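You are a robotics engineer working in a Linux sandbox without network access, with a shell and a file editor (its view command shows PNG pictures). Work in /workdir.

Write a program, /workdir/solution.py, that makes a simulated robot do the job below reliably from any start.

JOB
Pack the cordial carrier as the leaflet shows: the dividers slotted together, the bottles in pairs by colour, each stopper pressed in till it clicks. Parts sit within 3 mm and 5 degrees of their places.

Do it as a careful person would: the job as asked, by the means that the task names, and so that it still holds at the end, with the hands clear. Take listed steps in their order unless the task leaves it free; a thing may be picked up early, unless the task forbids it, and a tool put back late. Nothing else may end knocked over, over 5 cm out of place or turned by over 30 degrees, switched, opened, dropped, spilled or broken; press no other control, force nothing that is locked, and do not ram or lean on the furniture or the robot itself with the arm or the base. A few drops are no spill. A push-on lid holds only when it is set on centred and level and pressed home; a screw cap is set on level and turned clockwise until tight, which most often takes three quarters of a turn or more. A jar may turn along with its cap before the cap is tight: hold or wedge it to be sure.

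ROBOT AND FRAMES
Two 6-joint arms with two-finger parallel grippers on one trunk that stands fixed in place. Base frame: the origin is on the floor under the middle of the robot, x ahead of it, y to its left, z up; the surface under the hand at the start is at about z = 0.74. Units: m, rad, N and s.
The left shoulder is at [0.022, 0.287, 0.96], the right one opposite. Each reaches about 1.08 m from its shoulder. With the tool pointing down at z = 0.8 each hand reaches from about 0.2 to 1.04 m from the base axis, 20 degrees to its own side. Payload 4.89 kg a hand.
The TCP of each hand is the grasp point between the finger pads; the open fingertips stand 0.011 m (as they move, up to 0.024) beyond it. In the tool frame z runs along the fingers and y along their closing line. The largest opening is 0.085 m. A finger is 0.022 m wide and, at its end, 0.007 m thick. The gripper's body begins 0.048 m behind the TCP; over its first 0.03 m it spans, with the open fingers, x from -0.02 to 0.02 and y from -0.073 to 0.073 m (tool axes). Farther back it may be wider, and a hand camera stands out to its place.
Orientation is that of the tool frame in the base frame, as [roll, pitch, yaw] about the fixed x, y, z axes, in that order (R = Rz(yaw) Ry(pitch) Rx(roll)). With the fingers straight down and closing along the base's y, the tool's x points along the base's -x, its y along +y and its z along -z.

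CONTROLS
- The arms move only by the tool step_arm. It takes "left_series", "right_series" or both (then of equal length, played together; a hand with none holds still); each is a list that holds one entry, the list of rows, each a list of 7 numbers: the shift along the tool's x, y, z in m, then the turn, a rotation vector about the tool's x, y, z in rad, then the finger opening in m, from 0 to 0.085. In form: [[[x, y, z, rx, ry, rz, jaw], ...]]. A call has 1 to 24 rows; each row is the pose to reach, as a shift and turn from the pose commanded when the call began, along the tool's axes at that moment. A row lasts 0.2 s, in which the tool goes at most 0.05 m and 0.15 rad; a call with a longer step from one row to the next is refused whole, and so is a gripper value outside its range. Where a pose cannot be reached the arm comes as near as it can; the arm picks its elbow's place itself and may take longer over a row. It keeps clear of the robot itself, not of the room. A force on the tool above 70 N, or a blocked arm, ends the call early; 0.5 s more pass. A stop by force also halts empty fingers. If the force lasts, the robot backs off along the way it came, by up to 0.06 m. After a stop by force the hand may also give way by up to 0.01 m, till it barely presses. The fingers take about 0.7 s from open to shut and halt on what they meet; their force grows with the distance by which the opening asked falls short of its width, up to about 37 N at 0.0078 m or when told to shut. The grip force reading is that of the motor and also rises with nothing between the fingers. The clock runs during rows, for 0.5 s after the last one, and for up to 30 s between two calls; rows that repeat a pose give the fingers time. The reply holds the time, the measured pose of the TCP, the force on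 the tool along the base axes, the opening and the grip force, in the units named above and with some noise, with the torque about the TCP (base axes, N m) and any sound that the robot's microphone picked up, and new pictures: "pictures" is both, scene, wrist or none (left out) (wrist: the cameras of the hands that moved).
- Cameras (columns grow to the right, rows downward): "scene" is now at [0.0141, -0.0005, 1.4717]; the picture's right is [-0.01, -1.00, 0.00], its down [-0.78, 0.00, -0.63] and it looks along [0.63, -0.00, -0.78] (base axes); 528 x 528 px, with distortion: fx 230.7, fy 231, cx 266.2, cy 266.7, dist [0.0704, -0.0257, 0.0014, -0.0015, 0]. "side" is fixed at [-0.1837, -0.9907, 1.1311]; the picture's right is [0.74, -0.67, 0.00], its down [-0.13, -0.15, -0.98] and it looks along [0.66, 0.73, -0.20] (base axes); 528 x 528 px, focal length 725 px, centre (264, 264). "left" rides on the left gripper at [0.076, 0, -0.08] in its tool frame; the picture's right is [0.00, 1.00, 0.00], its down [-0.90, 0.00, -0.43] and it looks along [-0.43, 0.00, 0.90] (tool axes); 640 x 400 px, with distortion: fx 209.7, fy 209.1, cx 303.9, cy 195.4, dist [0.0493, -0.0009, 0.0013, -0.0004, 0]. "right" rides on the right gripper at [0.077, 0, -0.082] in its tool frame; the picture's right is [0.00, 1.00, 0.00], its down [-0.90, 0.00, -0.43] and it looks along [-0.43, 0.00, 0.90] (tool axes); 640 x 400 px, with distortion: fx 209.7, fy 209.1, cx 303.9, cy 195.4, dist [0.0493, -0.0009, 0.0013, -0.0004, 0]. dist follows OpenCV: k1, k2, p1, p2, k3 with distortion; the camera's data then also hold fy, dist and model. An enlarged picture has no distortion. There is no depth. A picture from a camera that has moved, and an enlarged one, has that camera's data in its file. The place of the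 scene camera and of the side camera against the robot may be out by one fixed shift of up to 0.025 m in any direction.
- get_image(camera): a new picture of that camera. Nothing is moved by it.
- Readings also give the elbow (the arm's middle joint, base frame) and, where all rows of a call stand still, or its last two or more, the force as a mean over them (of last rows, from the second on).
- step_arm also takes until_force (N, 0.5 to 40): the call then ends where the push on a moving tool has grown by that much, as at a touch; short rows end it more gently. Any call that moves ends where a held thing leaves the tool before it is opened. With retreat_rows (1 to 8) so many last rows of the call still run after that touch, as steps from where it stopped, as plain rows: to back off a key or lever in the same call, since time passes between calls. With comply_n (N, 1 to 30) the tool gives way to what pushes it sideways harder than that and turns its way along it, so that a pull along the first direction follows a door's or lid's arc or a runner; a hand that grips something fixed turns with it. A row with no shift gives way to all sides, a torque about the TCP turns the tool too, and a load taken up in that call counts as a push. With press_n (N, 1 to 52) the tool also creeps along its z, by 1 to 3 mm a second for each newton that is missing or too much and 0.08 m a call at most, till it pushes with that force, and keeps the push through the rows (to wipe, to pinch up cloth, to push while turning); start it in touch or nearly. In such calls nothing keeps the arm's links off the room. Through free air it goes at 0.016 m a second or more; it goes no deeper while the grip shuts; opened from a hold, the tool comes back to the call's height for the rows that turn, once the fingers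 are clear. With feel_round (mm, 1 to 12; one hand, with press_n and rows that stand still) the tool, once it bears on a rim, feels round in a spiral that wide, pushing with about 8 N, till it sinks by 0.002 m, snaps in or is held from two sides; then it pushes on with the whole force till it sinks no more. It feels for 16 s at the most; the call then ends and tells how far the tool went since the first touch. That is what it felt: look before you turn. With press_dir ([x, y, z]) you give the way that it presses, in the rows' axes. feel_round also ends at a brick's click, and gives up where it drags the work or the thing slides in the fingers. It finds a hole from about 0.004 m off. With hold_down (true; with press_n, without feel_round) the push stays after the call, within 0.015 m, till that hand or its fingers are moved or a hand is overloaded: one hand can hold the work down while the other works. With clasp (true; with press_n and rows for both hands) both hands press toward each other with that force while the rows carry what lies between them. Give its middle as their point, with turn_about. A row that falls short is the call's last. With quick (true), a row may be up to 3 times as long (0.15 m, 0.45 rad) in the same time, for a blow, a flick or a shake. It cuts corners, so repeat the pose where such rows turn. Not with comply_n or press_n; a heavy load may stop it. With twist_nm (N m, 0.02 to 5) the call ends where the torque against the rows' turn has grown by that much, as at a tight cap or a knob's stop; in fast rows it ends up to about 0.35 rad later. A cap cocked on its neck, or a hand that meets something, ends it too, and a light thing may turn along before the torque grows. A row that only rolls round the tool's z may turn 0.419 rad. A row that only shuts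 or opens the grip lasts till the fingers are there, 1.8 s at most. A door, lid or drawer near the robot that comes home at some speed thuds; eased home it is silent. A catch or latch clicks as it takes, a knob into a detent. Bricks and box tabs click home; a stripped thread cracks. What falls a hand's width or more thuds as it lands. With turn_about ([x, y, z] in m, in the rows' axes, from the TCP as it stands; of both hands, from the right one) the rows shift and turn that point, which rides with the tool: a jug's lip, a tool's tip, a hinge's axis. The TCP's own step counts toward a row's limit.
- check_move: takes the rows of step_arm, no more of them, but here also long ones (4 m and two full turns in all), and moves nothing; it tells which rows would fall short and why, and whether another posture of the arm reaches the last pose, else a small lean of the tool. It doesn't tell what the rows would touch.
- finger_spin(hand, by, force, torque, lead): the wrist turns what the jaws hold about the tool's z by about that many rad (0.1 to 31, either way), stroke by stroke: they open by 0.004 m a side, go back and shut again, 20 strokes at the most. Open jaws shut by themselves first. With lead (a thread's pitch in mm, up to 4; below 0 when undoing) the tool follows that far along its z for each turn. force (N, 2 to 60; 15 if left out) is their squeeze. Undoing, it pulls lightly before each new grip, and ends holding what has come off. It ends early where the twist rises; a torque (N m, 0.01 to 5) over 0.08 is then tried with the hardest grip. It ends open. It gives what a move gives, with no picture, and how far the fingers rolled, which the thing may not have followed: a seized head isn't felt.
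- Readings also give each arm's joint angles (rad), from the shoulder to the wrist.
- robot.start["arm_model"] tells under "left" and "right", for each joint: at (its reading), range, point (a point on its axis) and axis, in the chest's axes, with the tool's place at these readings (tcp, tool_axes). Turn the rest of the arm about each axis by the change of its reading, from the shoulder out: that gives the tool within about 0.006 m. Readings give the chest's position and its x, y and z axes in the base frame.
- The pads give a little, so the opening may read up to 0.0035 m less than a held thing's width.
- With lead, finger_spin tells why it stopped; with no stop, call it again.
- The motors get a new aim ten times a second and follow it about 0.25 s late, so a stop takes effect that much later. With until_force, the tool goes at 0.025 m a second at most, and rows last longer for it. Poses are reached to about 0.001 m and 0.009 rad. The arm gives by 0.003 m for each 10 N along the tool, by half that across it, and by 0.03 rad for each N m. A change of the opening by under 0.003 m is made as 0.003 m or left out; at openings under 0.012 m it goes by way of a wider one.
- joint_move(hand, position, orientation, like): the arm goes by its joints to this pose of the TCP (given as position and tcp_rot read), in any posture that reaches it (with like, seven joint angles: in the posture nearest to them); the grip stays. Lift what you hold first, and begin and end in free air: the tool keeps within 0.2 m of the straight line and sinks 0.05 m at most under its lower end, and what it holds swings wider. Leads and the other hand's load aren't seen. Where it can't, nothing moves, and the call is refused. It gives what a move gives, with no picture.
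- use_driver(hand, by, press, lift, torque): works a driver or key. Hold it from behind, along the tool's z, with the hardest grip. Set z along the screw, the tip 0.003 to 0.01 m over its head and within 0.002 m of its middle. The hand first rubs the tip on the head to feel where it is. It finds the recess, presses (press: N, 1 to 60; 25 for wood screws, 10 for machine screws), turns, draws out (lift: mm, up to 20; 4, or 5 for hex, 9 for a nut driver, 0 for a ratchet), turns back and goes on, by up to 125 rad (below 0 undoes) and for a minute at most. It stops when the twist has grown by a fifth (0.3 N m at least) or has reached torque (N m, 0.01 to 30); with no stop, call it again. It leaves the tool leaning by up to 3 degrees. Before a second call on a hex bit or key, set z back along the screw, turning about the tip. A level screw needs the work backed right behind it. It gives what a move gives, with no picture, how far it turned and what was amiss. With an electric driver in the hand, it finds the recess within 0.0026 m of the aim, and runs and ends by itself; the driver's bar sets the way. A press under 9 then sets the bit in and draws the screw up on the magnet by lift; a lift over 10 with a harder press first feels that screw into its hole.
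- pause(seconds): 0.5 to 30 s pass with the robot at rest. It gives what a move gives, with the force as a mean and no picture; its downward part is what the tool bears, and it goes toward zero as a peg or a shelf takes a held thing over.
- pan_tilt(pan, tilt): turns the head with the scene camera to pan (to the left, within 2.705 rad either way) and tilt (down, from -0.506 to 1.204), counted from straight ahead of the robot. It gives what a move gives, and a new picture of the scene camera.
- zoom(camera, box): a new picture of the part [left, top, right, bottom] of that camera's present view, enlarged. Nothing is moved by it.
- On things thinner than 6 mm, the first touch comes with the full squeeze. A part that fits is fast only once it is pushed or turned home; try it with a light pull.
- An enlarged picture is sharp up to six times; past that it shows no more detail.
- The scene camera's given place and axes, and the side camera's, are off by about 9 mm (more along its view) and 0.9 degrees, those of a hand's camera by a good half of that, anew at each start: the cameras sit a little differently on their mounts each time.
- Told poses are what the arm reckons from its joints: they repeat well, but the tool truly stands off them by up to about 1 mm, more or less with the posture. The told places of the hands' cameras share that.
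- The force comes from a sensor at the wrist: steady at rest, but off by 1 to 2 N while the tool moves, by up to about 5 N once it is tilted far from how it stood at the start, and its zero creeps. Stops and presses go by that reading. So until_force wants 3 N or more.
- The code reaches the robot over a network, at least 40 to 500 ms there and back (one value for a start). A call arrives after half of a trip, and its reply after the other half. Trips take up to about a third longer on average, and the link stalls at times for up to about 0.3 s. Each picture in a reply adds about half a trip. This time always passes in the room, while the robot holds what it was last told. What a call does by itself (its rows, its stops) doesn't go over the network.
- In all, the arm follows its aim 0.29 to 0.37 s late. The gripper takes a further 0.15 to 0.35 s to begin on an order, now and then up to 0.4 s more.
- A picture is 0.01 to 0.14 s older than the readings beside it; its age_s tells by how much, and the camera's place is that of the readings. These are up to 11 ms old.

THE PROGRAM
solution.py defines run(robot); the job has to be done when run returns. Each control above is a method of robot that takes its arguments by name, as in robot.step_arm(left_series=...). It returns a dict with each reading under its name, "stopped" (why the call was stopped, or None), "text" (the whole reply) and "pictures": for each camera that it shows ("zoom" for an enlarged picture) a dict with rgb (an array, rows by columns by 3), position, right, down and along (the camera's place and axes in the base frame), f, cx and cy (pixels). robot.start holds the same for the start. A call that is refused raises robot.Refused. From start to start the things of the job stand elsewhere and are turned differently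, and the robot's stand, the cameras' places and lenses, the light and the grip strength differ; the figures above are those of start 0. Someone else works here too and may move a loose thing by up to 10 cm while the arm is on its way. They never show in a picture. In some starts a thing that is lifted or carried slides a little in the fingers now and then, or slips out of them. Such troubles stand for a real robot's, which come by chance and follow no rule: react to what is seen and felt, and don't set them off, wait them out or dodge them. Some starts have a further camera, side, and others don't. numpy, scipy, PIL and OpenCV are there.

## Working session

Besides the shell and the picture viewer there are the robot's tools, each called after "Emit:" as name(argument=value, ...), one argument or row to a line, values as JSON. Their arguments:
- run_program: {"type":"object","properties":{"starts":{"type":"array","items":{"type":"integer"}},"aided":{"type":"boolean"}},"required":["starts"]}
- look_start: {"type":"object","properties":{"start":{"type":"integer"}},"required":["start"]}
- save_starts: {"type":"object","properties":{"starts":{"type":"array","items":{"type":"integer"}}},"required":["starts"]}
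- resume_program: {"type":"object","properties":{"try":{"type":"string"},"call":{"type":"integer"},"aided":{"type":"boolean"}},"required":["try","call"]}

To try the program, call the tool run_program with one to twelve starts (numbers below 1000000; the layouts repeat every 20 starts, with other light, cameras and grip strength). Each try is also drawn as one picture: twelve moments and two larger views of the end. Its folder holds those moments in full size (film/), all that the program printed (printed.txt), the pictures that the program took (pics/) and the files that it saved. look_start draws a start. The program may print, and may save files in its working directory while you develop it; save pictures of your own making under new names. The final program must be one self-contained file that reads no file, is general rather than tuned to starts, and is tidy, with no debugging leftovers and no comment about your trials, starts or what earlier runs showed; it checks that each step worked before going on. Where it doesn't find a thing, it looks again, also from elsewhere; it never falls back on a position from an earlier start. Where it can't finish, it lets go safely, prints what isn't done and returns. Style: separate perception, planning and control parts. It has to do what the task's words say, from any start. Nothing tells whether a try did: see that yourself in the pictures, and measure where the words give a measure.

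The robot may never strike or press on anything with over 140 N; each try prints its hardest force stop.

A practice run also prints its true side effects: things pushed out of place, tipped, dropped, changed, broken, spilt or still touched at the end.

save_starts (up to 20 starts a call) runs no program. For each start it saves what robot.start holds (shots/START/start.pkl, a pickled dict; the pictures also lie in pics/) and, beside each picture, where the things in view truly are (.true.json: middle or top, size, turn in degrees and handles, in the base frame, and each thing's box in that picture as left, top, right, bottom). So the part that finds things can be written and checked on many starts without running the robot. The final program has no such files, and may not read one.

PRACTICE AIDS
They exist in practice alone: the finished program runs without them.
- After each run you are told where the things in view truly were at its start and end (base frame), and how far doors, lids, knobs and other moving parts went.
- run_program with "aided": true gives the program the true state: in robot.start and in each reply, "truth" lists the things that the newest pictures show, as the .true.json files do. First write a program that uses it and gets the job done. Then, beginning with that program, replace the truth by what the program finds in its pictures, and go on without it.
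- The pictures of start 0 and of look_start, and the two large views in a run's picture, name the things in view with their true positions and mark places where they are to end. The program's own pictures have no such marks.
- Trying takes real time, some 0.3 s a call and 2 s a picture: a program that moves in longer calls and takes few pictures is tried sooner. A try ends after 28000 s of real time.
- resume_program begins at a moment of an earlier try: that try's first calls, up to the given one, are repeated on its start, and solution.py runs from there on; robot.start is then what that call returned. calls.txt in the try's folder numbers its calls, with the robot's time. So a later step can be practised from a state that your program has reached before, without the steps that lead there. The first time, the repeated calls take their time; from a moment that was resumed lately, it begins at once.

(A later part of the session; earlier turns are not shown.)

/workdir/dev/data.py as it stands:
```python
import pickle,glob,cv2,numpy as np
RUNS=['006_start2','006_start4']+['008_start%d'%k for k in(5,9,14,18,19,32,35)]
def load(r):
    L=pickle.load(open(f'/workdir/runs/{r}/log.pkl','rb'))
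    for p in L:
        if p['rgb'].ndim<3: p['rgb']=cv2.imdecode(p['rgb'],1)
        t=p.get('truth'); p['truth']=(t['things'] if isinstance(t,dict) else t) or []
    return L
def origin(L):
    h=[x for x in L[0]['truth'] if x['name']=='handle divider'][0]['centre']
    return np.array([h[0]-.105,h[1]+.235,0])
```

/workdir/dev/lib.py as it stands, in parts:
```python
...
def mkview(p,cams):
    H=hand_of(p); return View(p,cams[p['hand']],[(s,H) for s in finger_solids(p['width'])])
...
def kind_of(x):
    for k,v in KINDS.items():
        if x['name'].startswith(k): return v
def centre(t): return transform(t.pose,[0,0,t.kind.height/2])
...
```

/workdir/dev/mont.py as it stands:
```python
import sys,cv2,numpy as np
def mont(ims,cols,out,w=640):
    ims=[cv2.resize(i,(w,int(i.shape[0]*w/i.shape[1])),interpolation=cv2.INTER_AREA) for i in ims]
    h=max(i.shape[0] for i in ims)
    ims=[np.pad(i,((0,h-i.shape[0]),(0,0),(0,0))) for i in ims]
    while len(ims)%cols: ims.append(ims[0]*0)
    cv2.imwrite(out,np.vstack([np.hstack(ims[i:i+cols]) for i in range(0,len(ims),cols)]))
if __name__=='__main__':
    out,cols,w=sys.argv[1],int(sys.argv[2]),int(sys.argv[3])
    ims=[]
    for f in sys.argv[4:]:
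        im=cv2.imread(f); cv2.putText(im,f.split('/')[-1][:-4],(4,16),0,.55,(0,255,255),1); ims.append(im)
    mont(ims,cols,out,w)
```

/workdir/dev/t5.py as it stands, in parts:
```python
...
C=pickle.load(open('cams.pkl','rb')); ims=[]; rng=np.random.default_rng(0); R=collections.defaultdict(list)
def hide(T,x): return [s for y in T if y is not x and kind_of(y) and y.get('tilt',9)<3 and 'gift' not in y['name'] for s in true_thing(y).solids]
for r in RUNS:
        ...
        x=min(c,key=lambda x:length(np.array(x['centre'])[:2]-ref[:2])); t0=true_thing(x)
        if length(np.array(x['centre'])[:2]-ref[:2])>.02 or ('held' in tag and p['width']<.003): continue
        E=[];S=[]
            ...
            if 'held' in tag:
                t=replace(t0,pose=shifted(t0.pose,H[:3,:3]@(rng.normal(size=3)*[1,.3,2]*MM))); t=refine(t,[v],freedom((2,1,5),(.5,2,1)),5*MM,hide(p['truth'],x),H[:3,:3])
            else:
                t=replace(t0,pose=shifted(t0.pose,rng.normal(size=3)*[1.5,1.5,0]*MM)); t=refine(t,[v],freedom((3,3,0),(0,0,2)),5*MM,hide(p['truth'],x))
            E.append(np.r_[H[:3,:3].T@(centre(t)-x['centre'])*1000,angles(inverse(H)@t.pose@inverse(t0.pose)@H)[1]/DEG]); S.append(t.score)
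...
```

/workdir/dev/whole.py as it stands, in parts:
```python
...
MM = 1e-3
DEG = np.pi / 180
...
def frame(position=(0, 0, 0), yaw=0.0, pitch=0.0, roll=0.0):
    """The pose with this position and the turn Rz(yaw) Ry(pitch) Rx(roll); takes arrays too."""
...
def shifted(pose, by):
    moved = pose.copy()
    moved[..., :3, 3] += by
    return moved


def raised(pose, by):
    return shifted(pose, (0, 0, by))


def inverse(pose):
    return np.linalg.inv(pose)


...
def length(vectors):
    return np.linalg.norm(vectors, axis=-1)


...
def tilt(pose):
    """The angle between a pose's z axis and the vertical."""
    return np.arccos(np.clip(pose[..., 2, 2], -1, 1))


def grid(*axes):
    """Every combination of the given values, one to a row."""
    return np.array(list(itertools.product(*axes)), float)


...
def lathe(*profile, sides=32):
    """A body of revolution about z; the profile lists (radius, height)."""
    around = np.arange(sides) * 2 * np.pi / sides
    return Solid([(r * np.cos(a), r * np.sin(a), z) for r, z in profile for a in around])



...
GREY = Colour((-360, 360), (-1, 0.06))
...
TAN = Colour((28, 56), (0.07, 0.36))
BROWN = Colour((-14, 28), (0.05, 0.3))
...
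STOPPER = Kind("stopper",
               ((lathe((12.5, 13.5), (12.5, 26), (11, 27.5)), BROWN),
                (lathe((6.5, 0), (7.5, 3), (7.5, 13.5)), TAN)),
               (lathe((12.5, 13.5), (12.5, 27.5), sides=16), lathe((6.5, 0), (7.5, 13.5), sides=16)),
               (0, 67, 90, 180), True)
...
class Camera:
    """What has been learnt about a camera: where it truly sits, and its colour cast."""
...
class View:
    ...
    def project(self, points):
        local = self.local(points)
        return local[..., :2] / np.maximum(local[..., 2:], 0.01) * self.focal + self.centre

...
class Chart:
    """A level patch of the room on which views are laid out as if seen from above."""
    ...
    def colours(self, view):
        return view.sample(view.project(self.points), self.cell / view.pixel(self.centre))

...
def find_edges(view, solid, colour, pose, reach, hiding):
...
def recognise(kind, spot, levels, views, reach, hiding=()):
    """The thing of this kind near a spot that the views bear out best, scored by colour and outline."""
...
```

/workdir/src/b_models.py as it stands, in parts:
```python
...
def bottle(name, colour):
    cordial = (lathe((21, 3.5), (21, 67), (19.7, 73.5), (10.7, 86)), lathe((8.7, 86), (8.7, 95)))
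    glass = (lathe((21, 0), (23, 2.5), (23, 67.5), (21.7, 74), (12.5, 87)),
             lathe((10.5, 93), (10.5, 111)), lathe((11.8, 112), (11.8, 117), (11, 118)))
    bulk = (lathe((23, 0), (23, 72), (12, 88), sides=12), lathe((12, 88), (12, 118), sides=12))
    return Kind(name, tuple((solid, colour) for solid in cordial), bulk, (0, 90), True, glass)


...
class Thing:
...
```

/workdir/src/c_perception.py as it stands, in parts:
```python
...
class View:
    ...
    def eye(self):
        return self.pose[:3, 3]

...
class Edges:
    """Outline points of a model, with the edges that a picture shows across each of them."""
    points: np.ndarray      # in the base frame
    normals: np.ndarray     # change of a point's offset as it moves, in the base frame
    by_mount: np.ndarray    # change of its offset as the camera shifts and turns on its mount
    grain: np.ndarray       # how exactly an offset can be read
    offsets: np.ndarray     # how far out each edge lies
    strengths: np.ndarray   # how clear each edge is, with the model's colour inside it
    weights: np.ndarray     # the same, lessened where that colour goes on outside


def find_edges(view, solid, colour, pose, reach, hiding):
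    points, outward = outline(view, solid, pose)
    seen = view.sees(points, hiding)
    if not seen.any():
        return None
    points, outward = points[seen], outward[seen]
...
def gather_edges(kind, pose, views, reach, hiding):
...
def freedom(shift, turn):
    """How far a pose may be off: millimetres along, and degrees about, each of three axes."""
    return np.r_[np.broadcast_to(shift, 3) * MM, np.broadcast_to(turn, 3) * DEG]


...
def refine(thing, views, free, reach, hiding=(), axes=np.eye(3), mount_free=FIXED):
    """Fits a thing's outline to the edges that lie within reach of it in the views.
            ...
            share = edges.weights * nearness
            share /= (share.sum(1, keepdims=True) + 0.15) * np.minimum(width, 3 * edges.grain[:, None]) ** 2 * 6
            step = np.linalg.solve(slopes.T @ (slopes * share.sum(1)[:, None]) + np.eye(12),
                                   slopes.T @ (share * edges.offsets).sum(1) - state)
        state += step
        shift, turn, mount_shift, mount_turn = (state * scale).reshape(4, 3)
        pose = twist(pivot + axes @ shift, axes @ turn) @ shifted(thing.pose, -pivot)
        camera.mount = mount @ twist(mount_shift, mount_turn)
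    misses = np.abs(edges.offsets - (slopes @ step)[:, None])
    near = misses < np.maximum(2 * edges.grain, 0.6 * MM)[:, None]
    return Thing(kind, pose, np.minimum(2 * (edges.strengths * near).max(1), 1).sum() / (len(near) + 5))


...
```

View /workdir/pics/a.png

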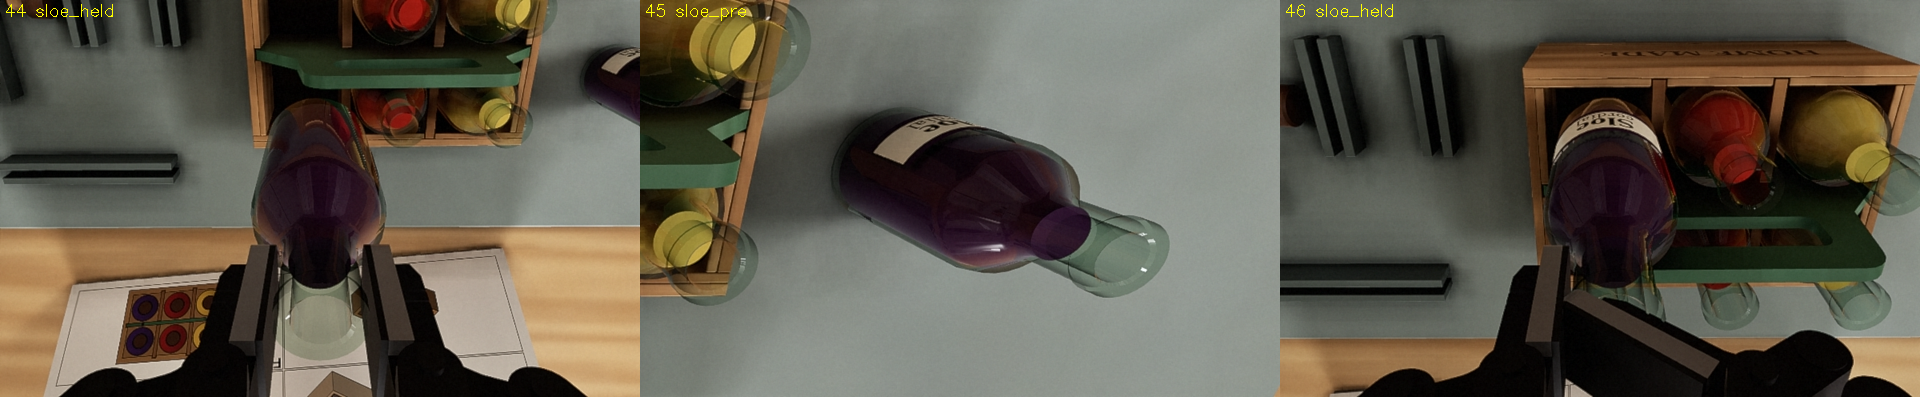

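```bash
cd /workdir && python - <<'E'
s=open('src/b_models.py').read()
s=s.replace('''             lathe((10.5, 93), (10.5, 111)), lathe((11.8, 112), (11.8, 117), (11, 118)))
''','''             lathe((11.8, 112), (11.8, 117), (11, 118)))
''').replace("lathe((8.7, 86), (8.7, 95))","lathe((8.7, 94), (8.7, 95))")
open('src/b_models.py','w').write(s)
s=open('src/c_perception.py').read()
s=s.replace('''    misses = np.abs(edges.offsets - (slopes @ step)[:, None])
    near = misses < np.maximum(2 * edges.grain, 0.6 * MM)[:, None]
    return Thing(kind, pose, np.minimum(2 * (edges.strengths * near).max(1), 1).sum() / (len(near) + 5))
''','''    return Thing(kind, pose, edges.support(slopes @ step))


def best_fit(guesses, views, free, hiding=(), axes=np.eye(3)):
    """Refines the likeliest of many guesses, each scored by its odds beforehand, and keeps the best."""
    def promise(guess):
        edges = gather_edges(guess.kind, guess.pose, views, 2 * MM, hiding)
        return edges.support(0.0, 0.7 * MM) * guess.score if edges else 0.0

    fits = [(refine(guess, views, free, 2 * MM, hiding, axes), guess.score)
            for guess in sorted(guesses, key=promise)[-5:]]
    return max(fits, key=lambda fit: fit[0].score * fit[1])[0]


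def find_in_hand(thing, hand, view, hiding=()):
    """Where a held thing is, allowing for its having slid down or turned between the fingers."""
    guesses = []
    for sunk, turned in grid(np.r_[2, 1, 0, -1, -2:-34:-2] * MM, np.array([-8, -5, -2, 0, 2, 5, 8]) * DEG):
        if abs(turned) < 3 * DEG or sunk % (4 * MM) < MM:
            pose = raised(hand @ frame(pitch=turned) @ inverse(hand) @ thing.pose, sunk)
            guesses.append(Thing(thing.kind, pose, 1 - 3 * abs(sunk) - 0.6 * abs(turned)))
    return best_fit(guesses, [view], freedom((0.7, 0.7, 1.5), (0.5, 1.5, 0.7)), hiding, hand[:3, :3])


def find_again(thing, views, reach, hiding=()):
    """Where a resting thing is now, if it is still within reach of where it was."""
    steps = np.arange(-reach, reach + 1e-6, 1.5 * MM)
    guesses = [Thing(thing.kind, shifted(thing.pose, by), 1 - 5 * length(by))
               for by in grid(steps - steps.mean(), steps - steps.mean(), [0]) if length(by) <= reach]
    return best_fit(guesses, views, freedom((2, 2, 0), (0, 0, 2)), hiding)
''')
s=s.replace('''    weights: np.ndarray     # the same, lessened where that colour goes on outside
''','''    weights: np.ndarray     # the same, lessened where that colour goes on outside

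    def support(self, moved, slack=0.0):
        """The share of the points that lie on an edge once they have moved out by so much."""
        misses = (self.offsets - np.reshape(moved, (-1, 1))) / np.maximum(1.5 * self.grain, slack)[:, None]
        hits = np.minimum(1.5 * self.strengths, 1) * np.exp(-0.5 * misses ** 2)
        return hits.max(1).sum() / (len(hits) + 5)
''')
open('src/c_perception.py','w').write(s)
s=open('dev/t5.py').read()
s=s.replace("*[1,.3,2]*MM))); t=refine(t,[v],freedom((2,1,5),(.5,2,1)),5*MM,hide(p['truth'],x),H[:3,:3])","*[.4,.2,0]*MM+[0,0,[0,.003,.007,.015][k]])); t=find_in_hand(t,H,v,hide(p['truth'],x))")
s=s.replace("t=refine(t,[v],freedom((3,3,0),(0,0,2)),5*MM,hide(p['truth'],x))","t=find_again(t,[v],5*MM,hide(p['truth'],x))")
s=s.replace("def hide(T,x): return [s for y in T if y is not x and kind_of(y)","def hide(T,x): return [s for y in T if y is not x and kind_of(y) and length(np.array(y['centre'])-x['centre'])<.13 and 'cork' not in y['name']")
s=s.replace("        if length(np.array(x['centre'])[:2]","        if (r,i) in(('008_start35',45),('008_start35',46),('008_start35',59),('008_start32',45),('008_start32',46)): continue\n        if length(np.array(x['centre'])[:2]")
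open('dev/t5.py','w').write(s)
E
cd dev && time python t5.py bottle_held
```

```text
  File "/workdir/dev/t5.py", line 20
    t=replace(t0,pose=shifted(t0.pose,H[:3,:3]@(rng.normal(size=3)*[.4,.2,0]*MM+[0,0,[0,.003,.007,.015][k]])); t=find_in_hand(t,H,v,hide(p['truth'],x))
                                                                                                             ^
SyntaxError: invalid syntax

real	0m0.027s
user	0m0.022s
sys	0m0.004s
```

```bash
cd /workdir/dev && sed -i 's/\[k\]\])); t=find_in/[k]]))); t=find_in/' t5.py && time python t5.py bottle_held
```

```text
short_pre    18 mean [-0.2  -0.28 -0.   -0.  ] sd [0.8  0.79 0.   0.  ] sd in run [0.11 0.09 0.   0.  ] spread [0.08 0.12 0.13] edge [0.84 0.88 0.91] fill [0.84 0.85 0.92]
short_held   18 mean [ 0.23  0.13 -5.45 -0.62] sd [0.69 0.3  6.61 1.03] sd in run [0.3  0.11 2.39 0.54] spread [ 5.76 17.69 42.16] edge [0.48 0.51 0.75] fill [-0.25 -0.22 -0.17]
handle_pre   9 mean [-0.25  0.22  0.    0.  ] sd [1.19 0.7  0.   0.  ] sd in run [0. 0. 0. 0.] spread [0.21 1.59 2.82] edge [0.73 0.75 0.79] fill [0.64 0.64 0.68]
handle_held  9 mean [-0.12 -0.05 -3.94 -0.05] sd [0.47 0.4  8.4  0.61] sd in run [0. 0. 0. 0.] spread [ 7.89 11.53 12.05] edge [0.41 0.5  0.71] fill [0.48 0.48 0.52]
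bottle_pre   35 mean [ 0.1  -0.13  0.    0.  ] sd [0.57 1.04 0.   0.  ] sd in run [0.38 0.25 0.   0.  ] spread [0.06 0.15 7.48] edge [0.   0.47 0.55] fill [0.   0.57 0.63]
bottle_held  33 mean [ 0.04 -0.05  1.86  0.13] sd [0.75 0.74 2.09 0.83] sd in run [0.69 0.29 1.88 0.7 ] spread [ 1.83 14.44 18.19] edge [0.38 0.45 0.55] fill [0.37 0.47 0.67]
cork_pre     20 mean [-0.75 -0.38 -0.   -0.  ] sd [0.87 0.86 0.02 0.  ] sd in run [0.14 0.12 0.   0.  ] spread [0.01 0.02 0.03] edge [0.49 0.55 0.67] fill [0.74 0.77 0.86]
gifth        18 mean [-0.01 -0.23 -0.    0.  ] sd [0.56 0.98 0.   0.  ] sd in run [0.25 0.29 0.   0.  ] spread [0.04 0.14 1.4 ] edge [0.46 0.69 0.76] fill [0.28 0.33 0.63]
cork_held    20 mean [ 0.56 -0.13 -1.18  0.04] sd [0.59 0.78 0.75 0.24] sd in run [0.25 0.25 0.31 0.2 ] spread [0.31 0.97 2.39] edge [0.63 0.67 0.72] fill [0.52 0.62 0.76]
real	2m34.442s
user	2m34.405s
sys	0m0.168s
```

```bash
cd /workdir/dev && cat > t6.py <<'E'
from lib import *
import pickle,collections
C=pickle.load(open('cams.pkl','rb')); rows=[]; res=collections.defaultdict(list)
for r in RUNS:
    L=load(r); o=origin(L); cams={h:Camera(*C[r][h]) for h in('left','right')}
    for i,p in enumerate(L):
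        if p['tag']!='cork_a': continue
        vs=[mkview(q,cams) for q in L[i:i+2]]
        x=min([x for x in p['truth'] if 'cork' in x['name']],key=lambda x:length(np.array(x['centre'])[:2]-vs[0].eye[:2]))
        c=np.array(x['centre']); on=abs(c[0]-o[0]-.02)<.15 and abs(c[1]-o[1])<.4
        t0=time.time(); t=recognise(STOPPER,c+[.003,.002,0],[.751 if on else .74],vs,.012)
        e=(centre(t)-c)*1000; d=tilt(t.pose)/DEG-x['tilt']
        if abs(d)>3 or x['tilt'] or length(e)>3.5: print(r,i,x['tilt'],e.round(1),'%.0f %.2f %.1fs'%(d,t.score,time.time()-t0))
        rows.append([*e,d,t.score])
        if x['tilt']==0:
            t=refine(t,vs,freedom(1,0),1*MM)
            for v,n in zip(vs,'ab'):
                ed=find_edges(v,STOPPER.looks[0][0],BROWN,t.pose,1*MM,[]); k=(ed.weights*np.exp(-.5*(ed.offsets/.0004)**2)).argmax(1)
                res[n].append(np.median(ed.offsets[np.arange(len(k)),k])*1000)
rows=np.array(rows); print(len(rows),rows.mean(0),rows.std(0),rows[:,4].min()); print({k:(np.mean(v).round(3),np.std(v).round(3)) for k,v in res.items()})
for r in ['008_start5','006_start2','008_start18']:
    L=load(r); o=origin(L); cams={h:Camera(*C[r][h]) for h in('left','right')}; v=mkview(L[0],cams)
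    ch=Chart(o+[.25,0,.74],(.12,.3),.001); rgb=ch.colours(v); w=(GREY(rgb)>.5)&(rgb.mean(-1)>90)&(ch.points[...,0]-o[0]>.185)
    j=np.argmax(w.sum(0)>150); print(r,'leaflet foot x',ch.points[0,j,0]-o[0],'y',ch.points[w[:,j+4],0,1][[0,-1]]-o[1])
E
python t6.py
```

```text
006_start2 16 180 [ 0.6  1.1 -0.1] -0 0.74 0.2s
006_start2 20 180 [0.5 1.  0.3] -0 0.73 0.2s
006_start2 22 0 [1.3 0.8 0.1] 3 0.83 0.3s
006_start2 24 90 [ 2.2  0.7 -1.2] -3 0.62 0.2s
006_start2 26 0 [ 1.3  0.4 -0.3] 3 0.81 0.3s
006_start4 18 0 [ 5.1 -1.1  0.1] 61 0.31 0.3s
008_start5 18 67 [-0.1 -1.5  0.2] 2 0.59 0.3s
008_start5 24 67 [-0.4 -1.3  0.7] 2 0.58 0.3s
008_start5 26 90 [-0.2 -2.2 -0.3] 3 0.53 0.3s
008_start9 16 107 [ 1.3 -0.7 -0.2] 0 0.53 0.3s
008_start9 20 0 [ 1.2 -0.9 -0.3] 3 0.78 0.2s
008_start9 24 0 [ 1.4 -1.  -0.4] 3 0.75 0.3s
008_start14 20 90 [0.1 0.7 0.4] 3 0.61 0.3s
008_start14 24 67 [0.8 0.3 0.1] 2 0.46 0.3s
008_start18 20 68 [-0.6 -0.7 -0.1] 1 0.59 0.3s
008_start18 28 90 [-0.4 -0.4 -1.4] -0 0.60 0.2s
008_start19 20 0 [-0.7 -0.3 -1.9] 3 0.73 0.3s
008_start19 24 0 [-0.5 -0.1 -2.6] 4 0.76 0.2s
008_start19 26 0 [-0.3  0.2 -2.6] 3 0.79 0.2s
008_start35 20 0 [-0.3  0.3 -2.4] 3 0.75 0.2s
008_start35 22 90 [-0.4  1.1 -2. ] 2 0.58 0.3s
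008_start35 24 90 [-1.2  0.3 -1.3] -2 0.63 0.3s
54 [ 0.1  -0.42 -1.01  2.99  0.7 ] [1.09 0.81 0.9  8.04 0.11] 0.3122285463041655
{'a': (np.float64(0.01), np.float64(0.039)), 'b': (np.float64(-0.056), np.float64(0.032))}
008_start5 leaflet foot x 0.23399999999999999 y [-0.26  0.17]
006_start2 leaflet foot x 0.21699999999999997 y [-0.19  0.13]
008_start18 leaflet foot x 0.20599999999999996 y [-0.28  0.14]
```

```bash
cd /workdir/dev && cat > t7.py <<'E'
from lib import *
import pickle
C=pickle.load(open('cams.pkl','rb')); ims=[]
for r,i in(('006_start4',18),('006_start4',19),('008_start14',20),('008_start9',16)):
    L=load(r); cams={h:Camera(*C[r][h]) for h in('left','right')}; p=L[i]; v=mkview(p,cams)
    rgb=cv2.GaussianBlur(v.rgb.astype(np.float32),(0,0),1)/v.camera.grey
    m=(np.dstack([BROWN(rgb)*0,TAN(rgb)*.6,BROWN(rgb)])*255).astype(np.uint8)
    ims.append(np.vstack([v.rgb[50:350,170:470,::-1],m[50:350,170:470]]))
    c=rgb[200,335]; s=c.sum()+30; a,b=(c[0]-c[1])/s,(c[1]-c[2])/s; print(c,np.arctan2(b,a)/DEG,np.hypot(a,b))
mont(ims,4,'../pics/a.png',450)
E
python t7.py
```

```text
[69.56 37.88 25.08] 21.995087 0.21024807
[75.95 44.38 31.09] 22.83667 0.18878038
[81.6  50.91 40.68] 18.428783 0.15924796
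[137.54  94.67  63.57] 35.963776 0.16257259
```

View /workdir/pics/a.png

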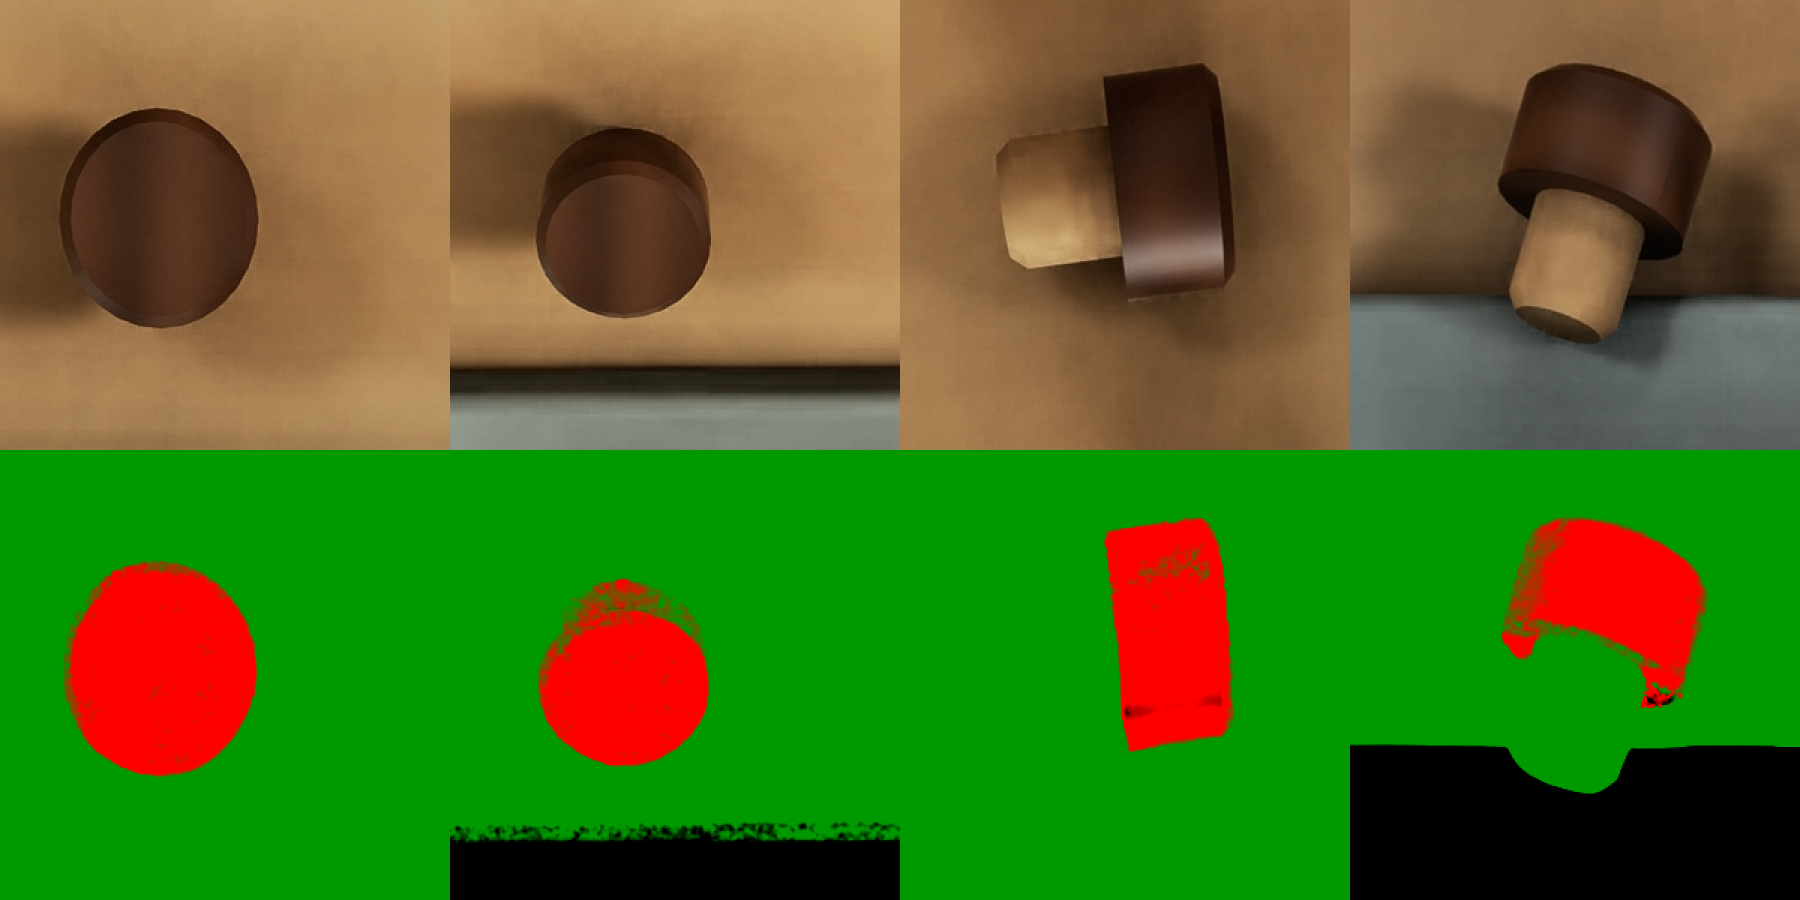

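```bash
cd /workdir/dev && cat > t8.py <<'E'
from lib import *
import pickle
from x_vis import grid as G
C=pickle.load(open('cams.pkl','rb')); ims=[]
r='006_start4'; L=load(r); o=origin(L)+[-.0003,-.0008,0]; cams={h:Camera(*C[r][h]) for h in('left','right')}
for tag,k,z in(('survey',-2,.7685),('handle_pre',0,.770)):
    p=[q for q in L if q['tag']==tag][k]; v=mkview(p,cams)
    res=3.5e-4; a,b=np.meshgrid(np.arange(860)*res-.1505,np.arange(860)*res-.1505)
    P=o+[0,-.25,z]+np.dstack([b,a,0*a]); im=cv2.remap(v.rgb,v.project(P).astype(np.float32),None,cv2.INTER_CUBIC)
    im=(255*(im/255.)**.7).astype(np.uint8); ims.append(G(im,res,.01)[...,::-1]); print(v.eye-o)
cv2.imwrite('../pics/a.png',np.hstack(ims))
E
python t8.py
```

```text
[-0.11 -0.24  1.13]
[ 0.1  -0.31  1.01]
```

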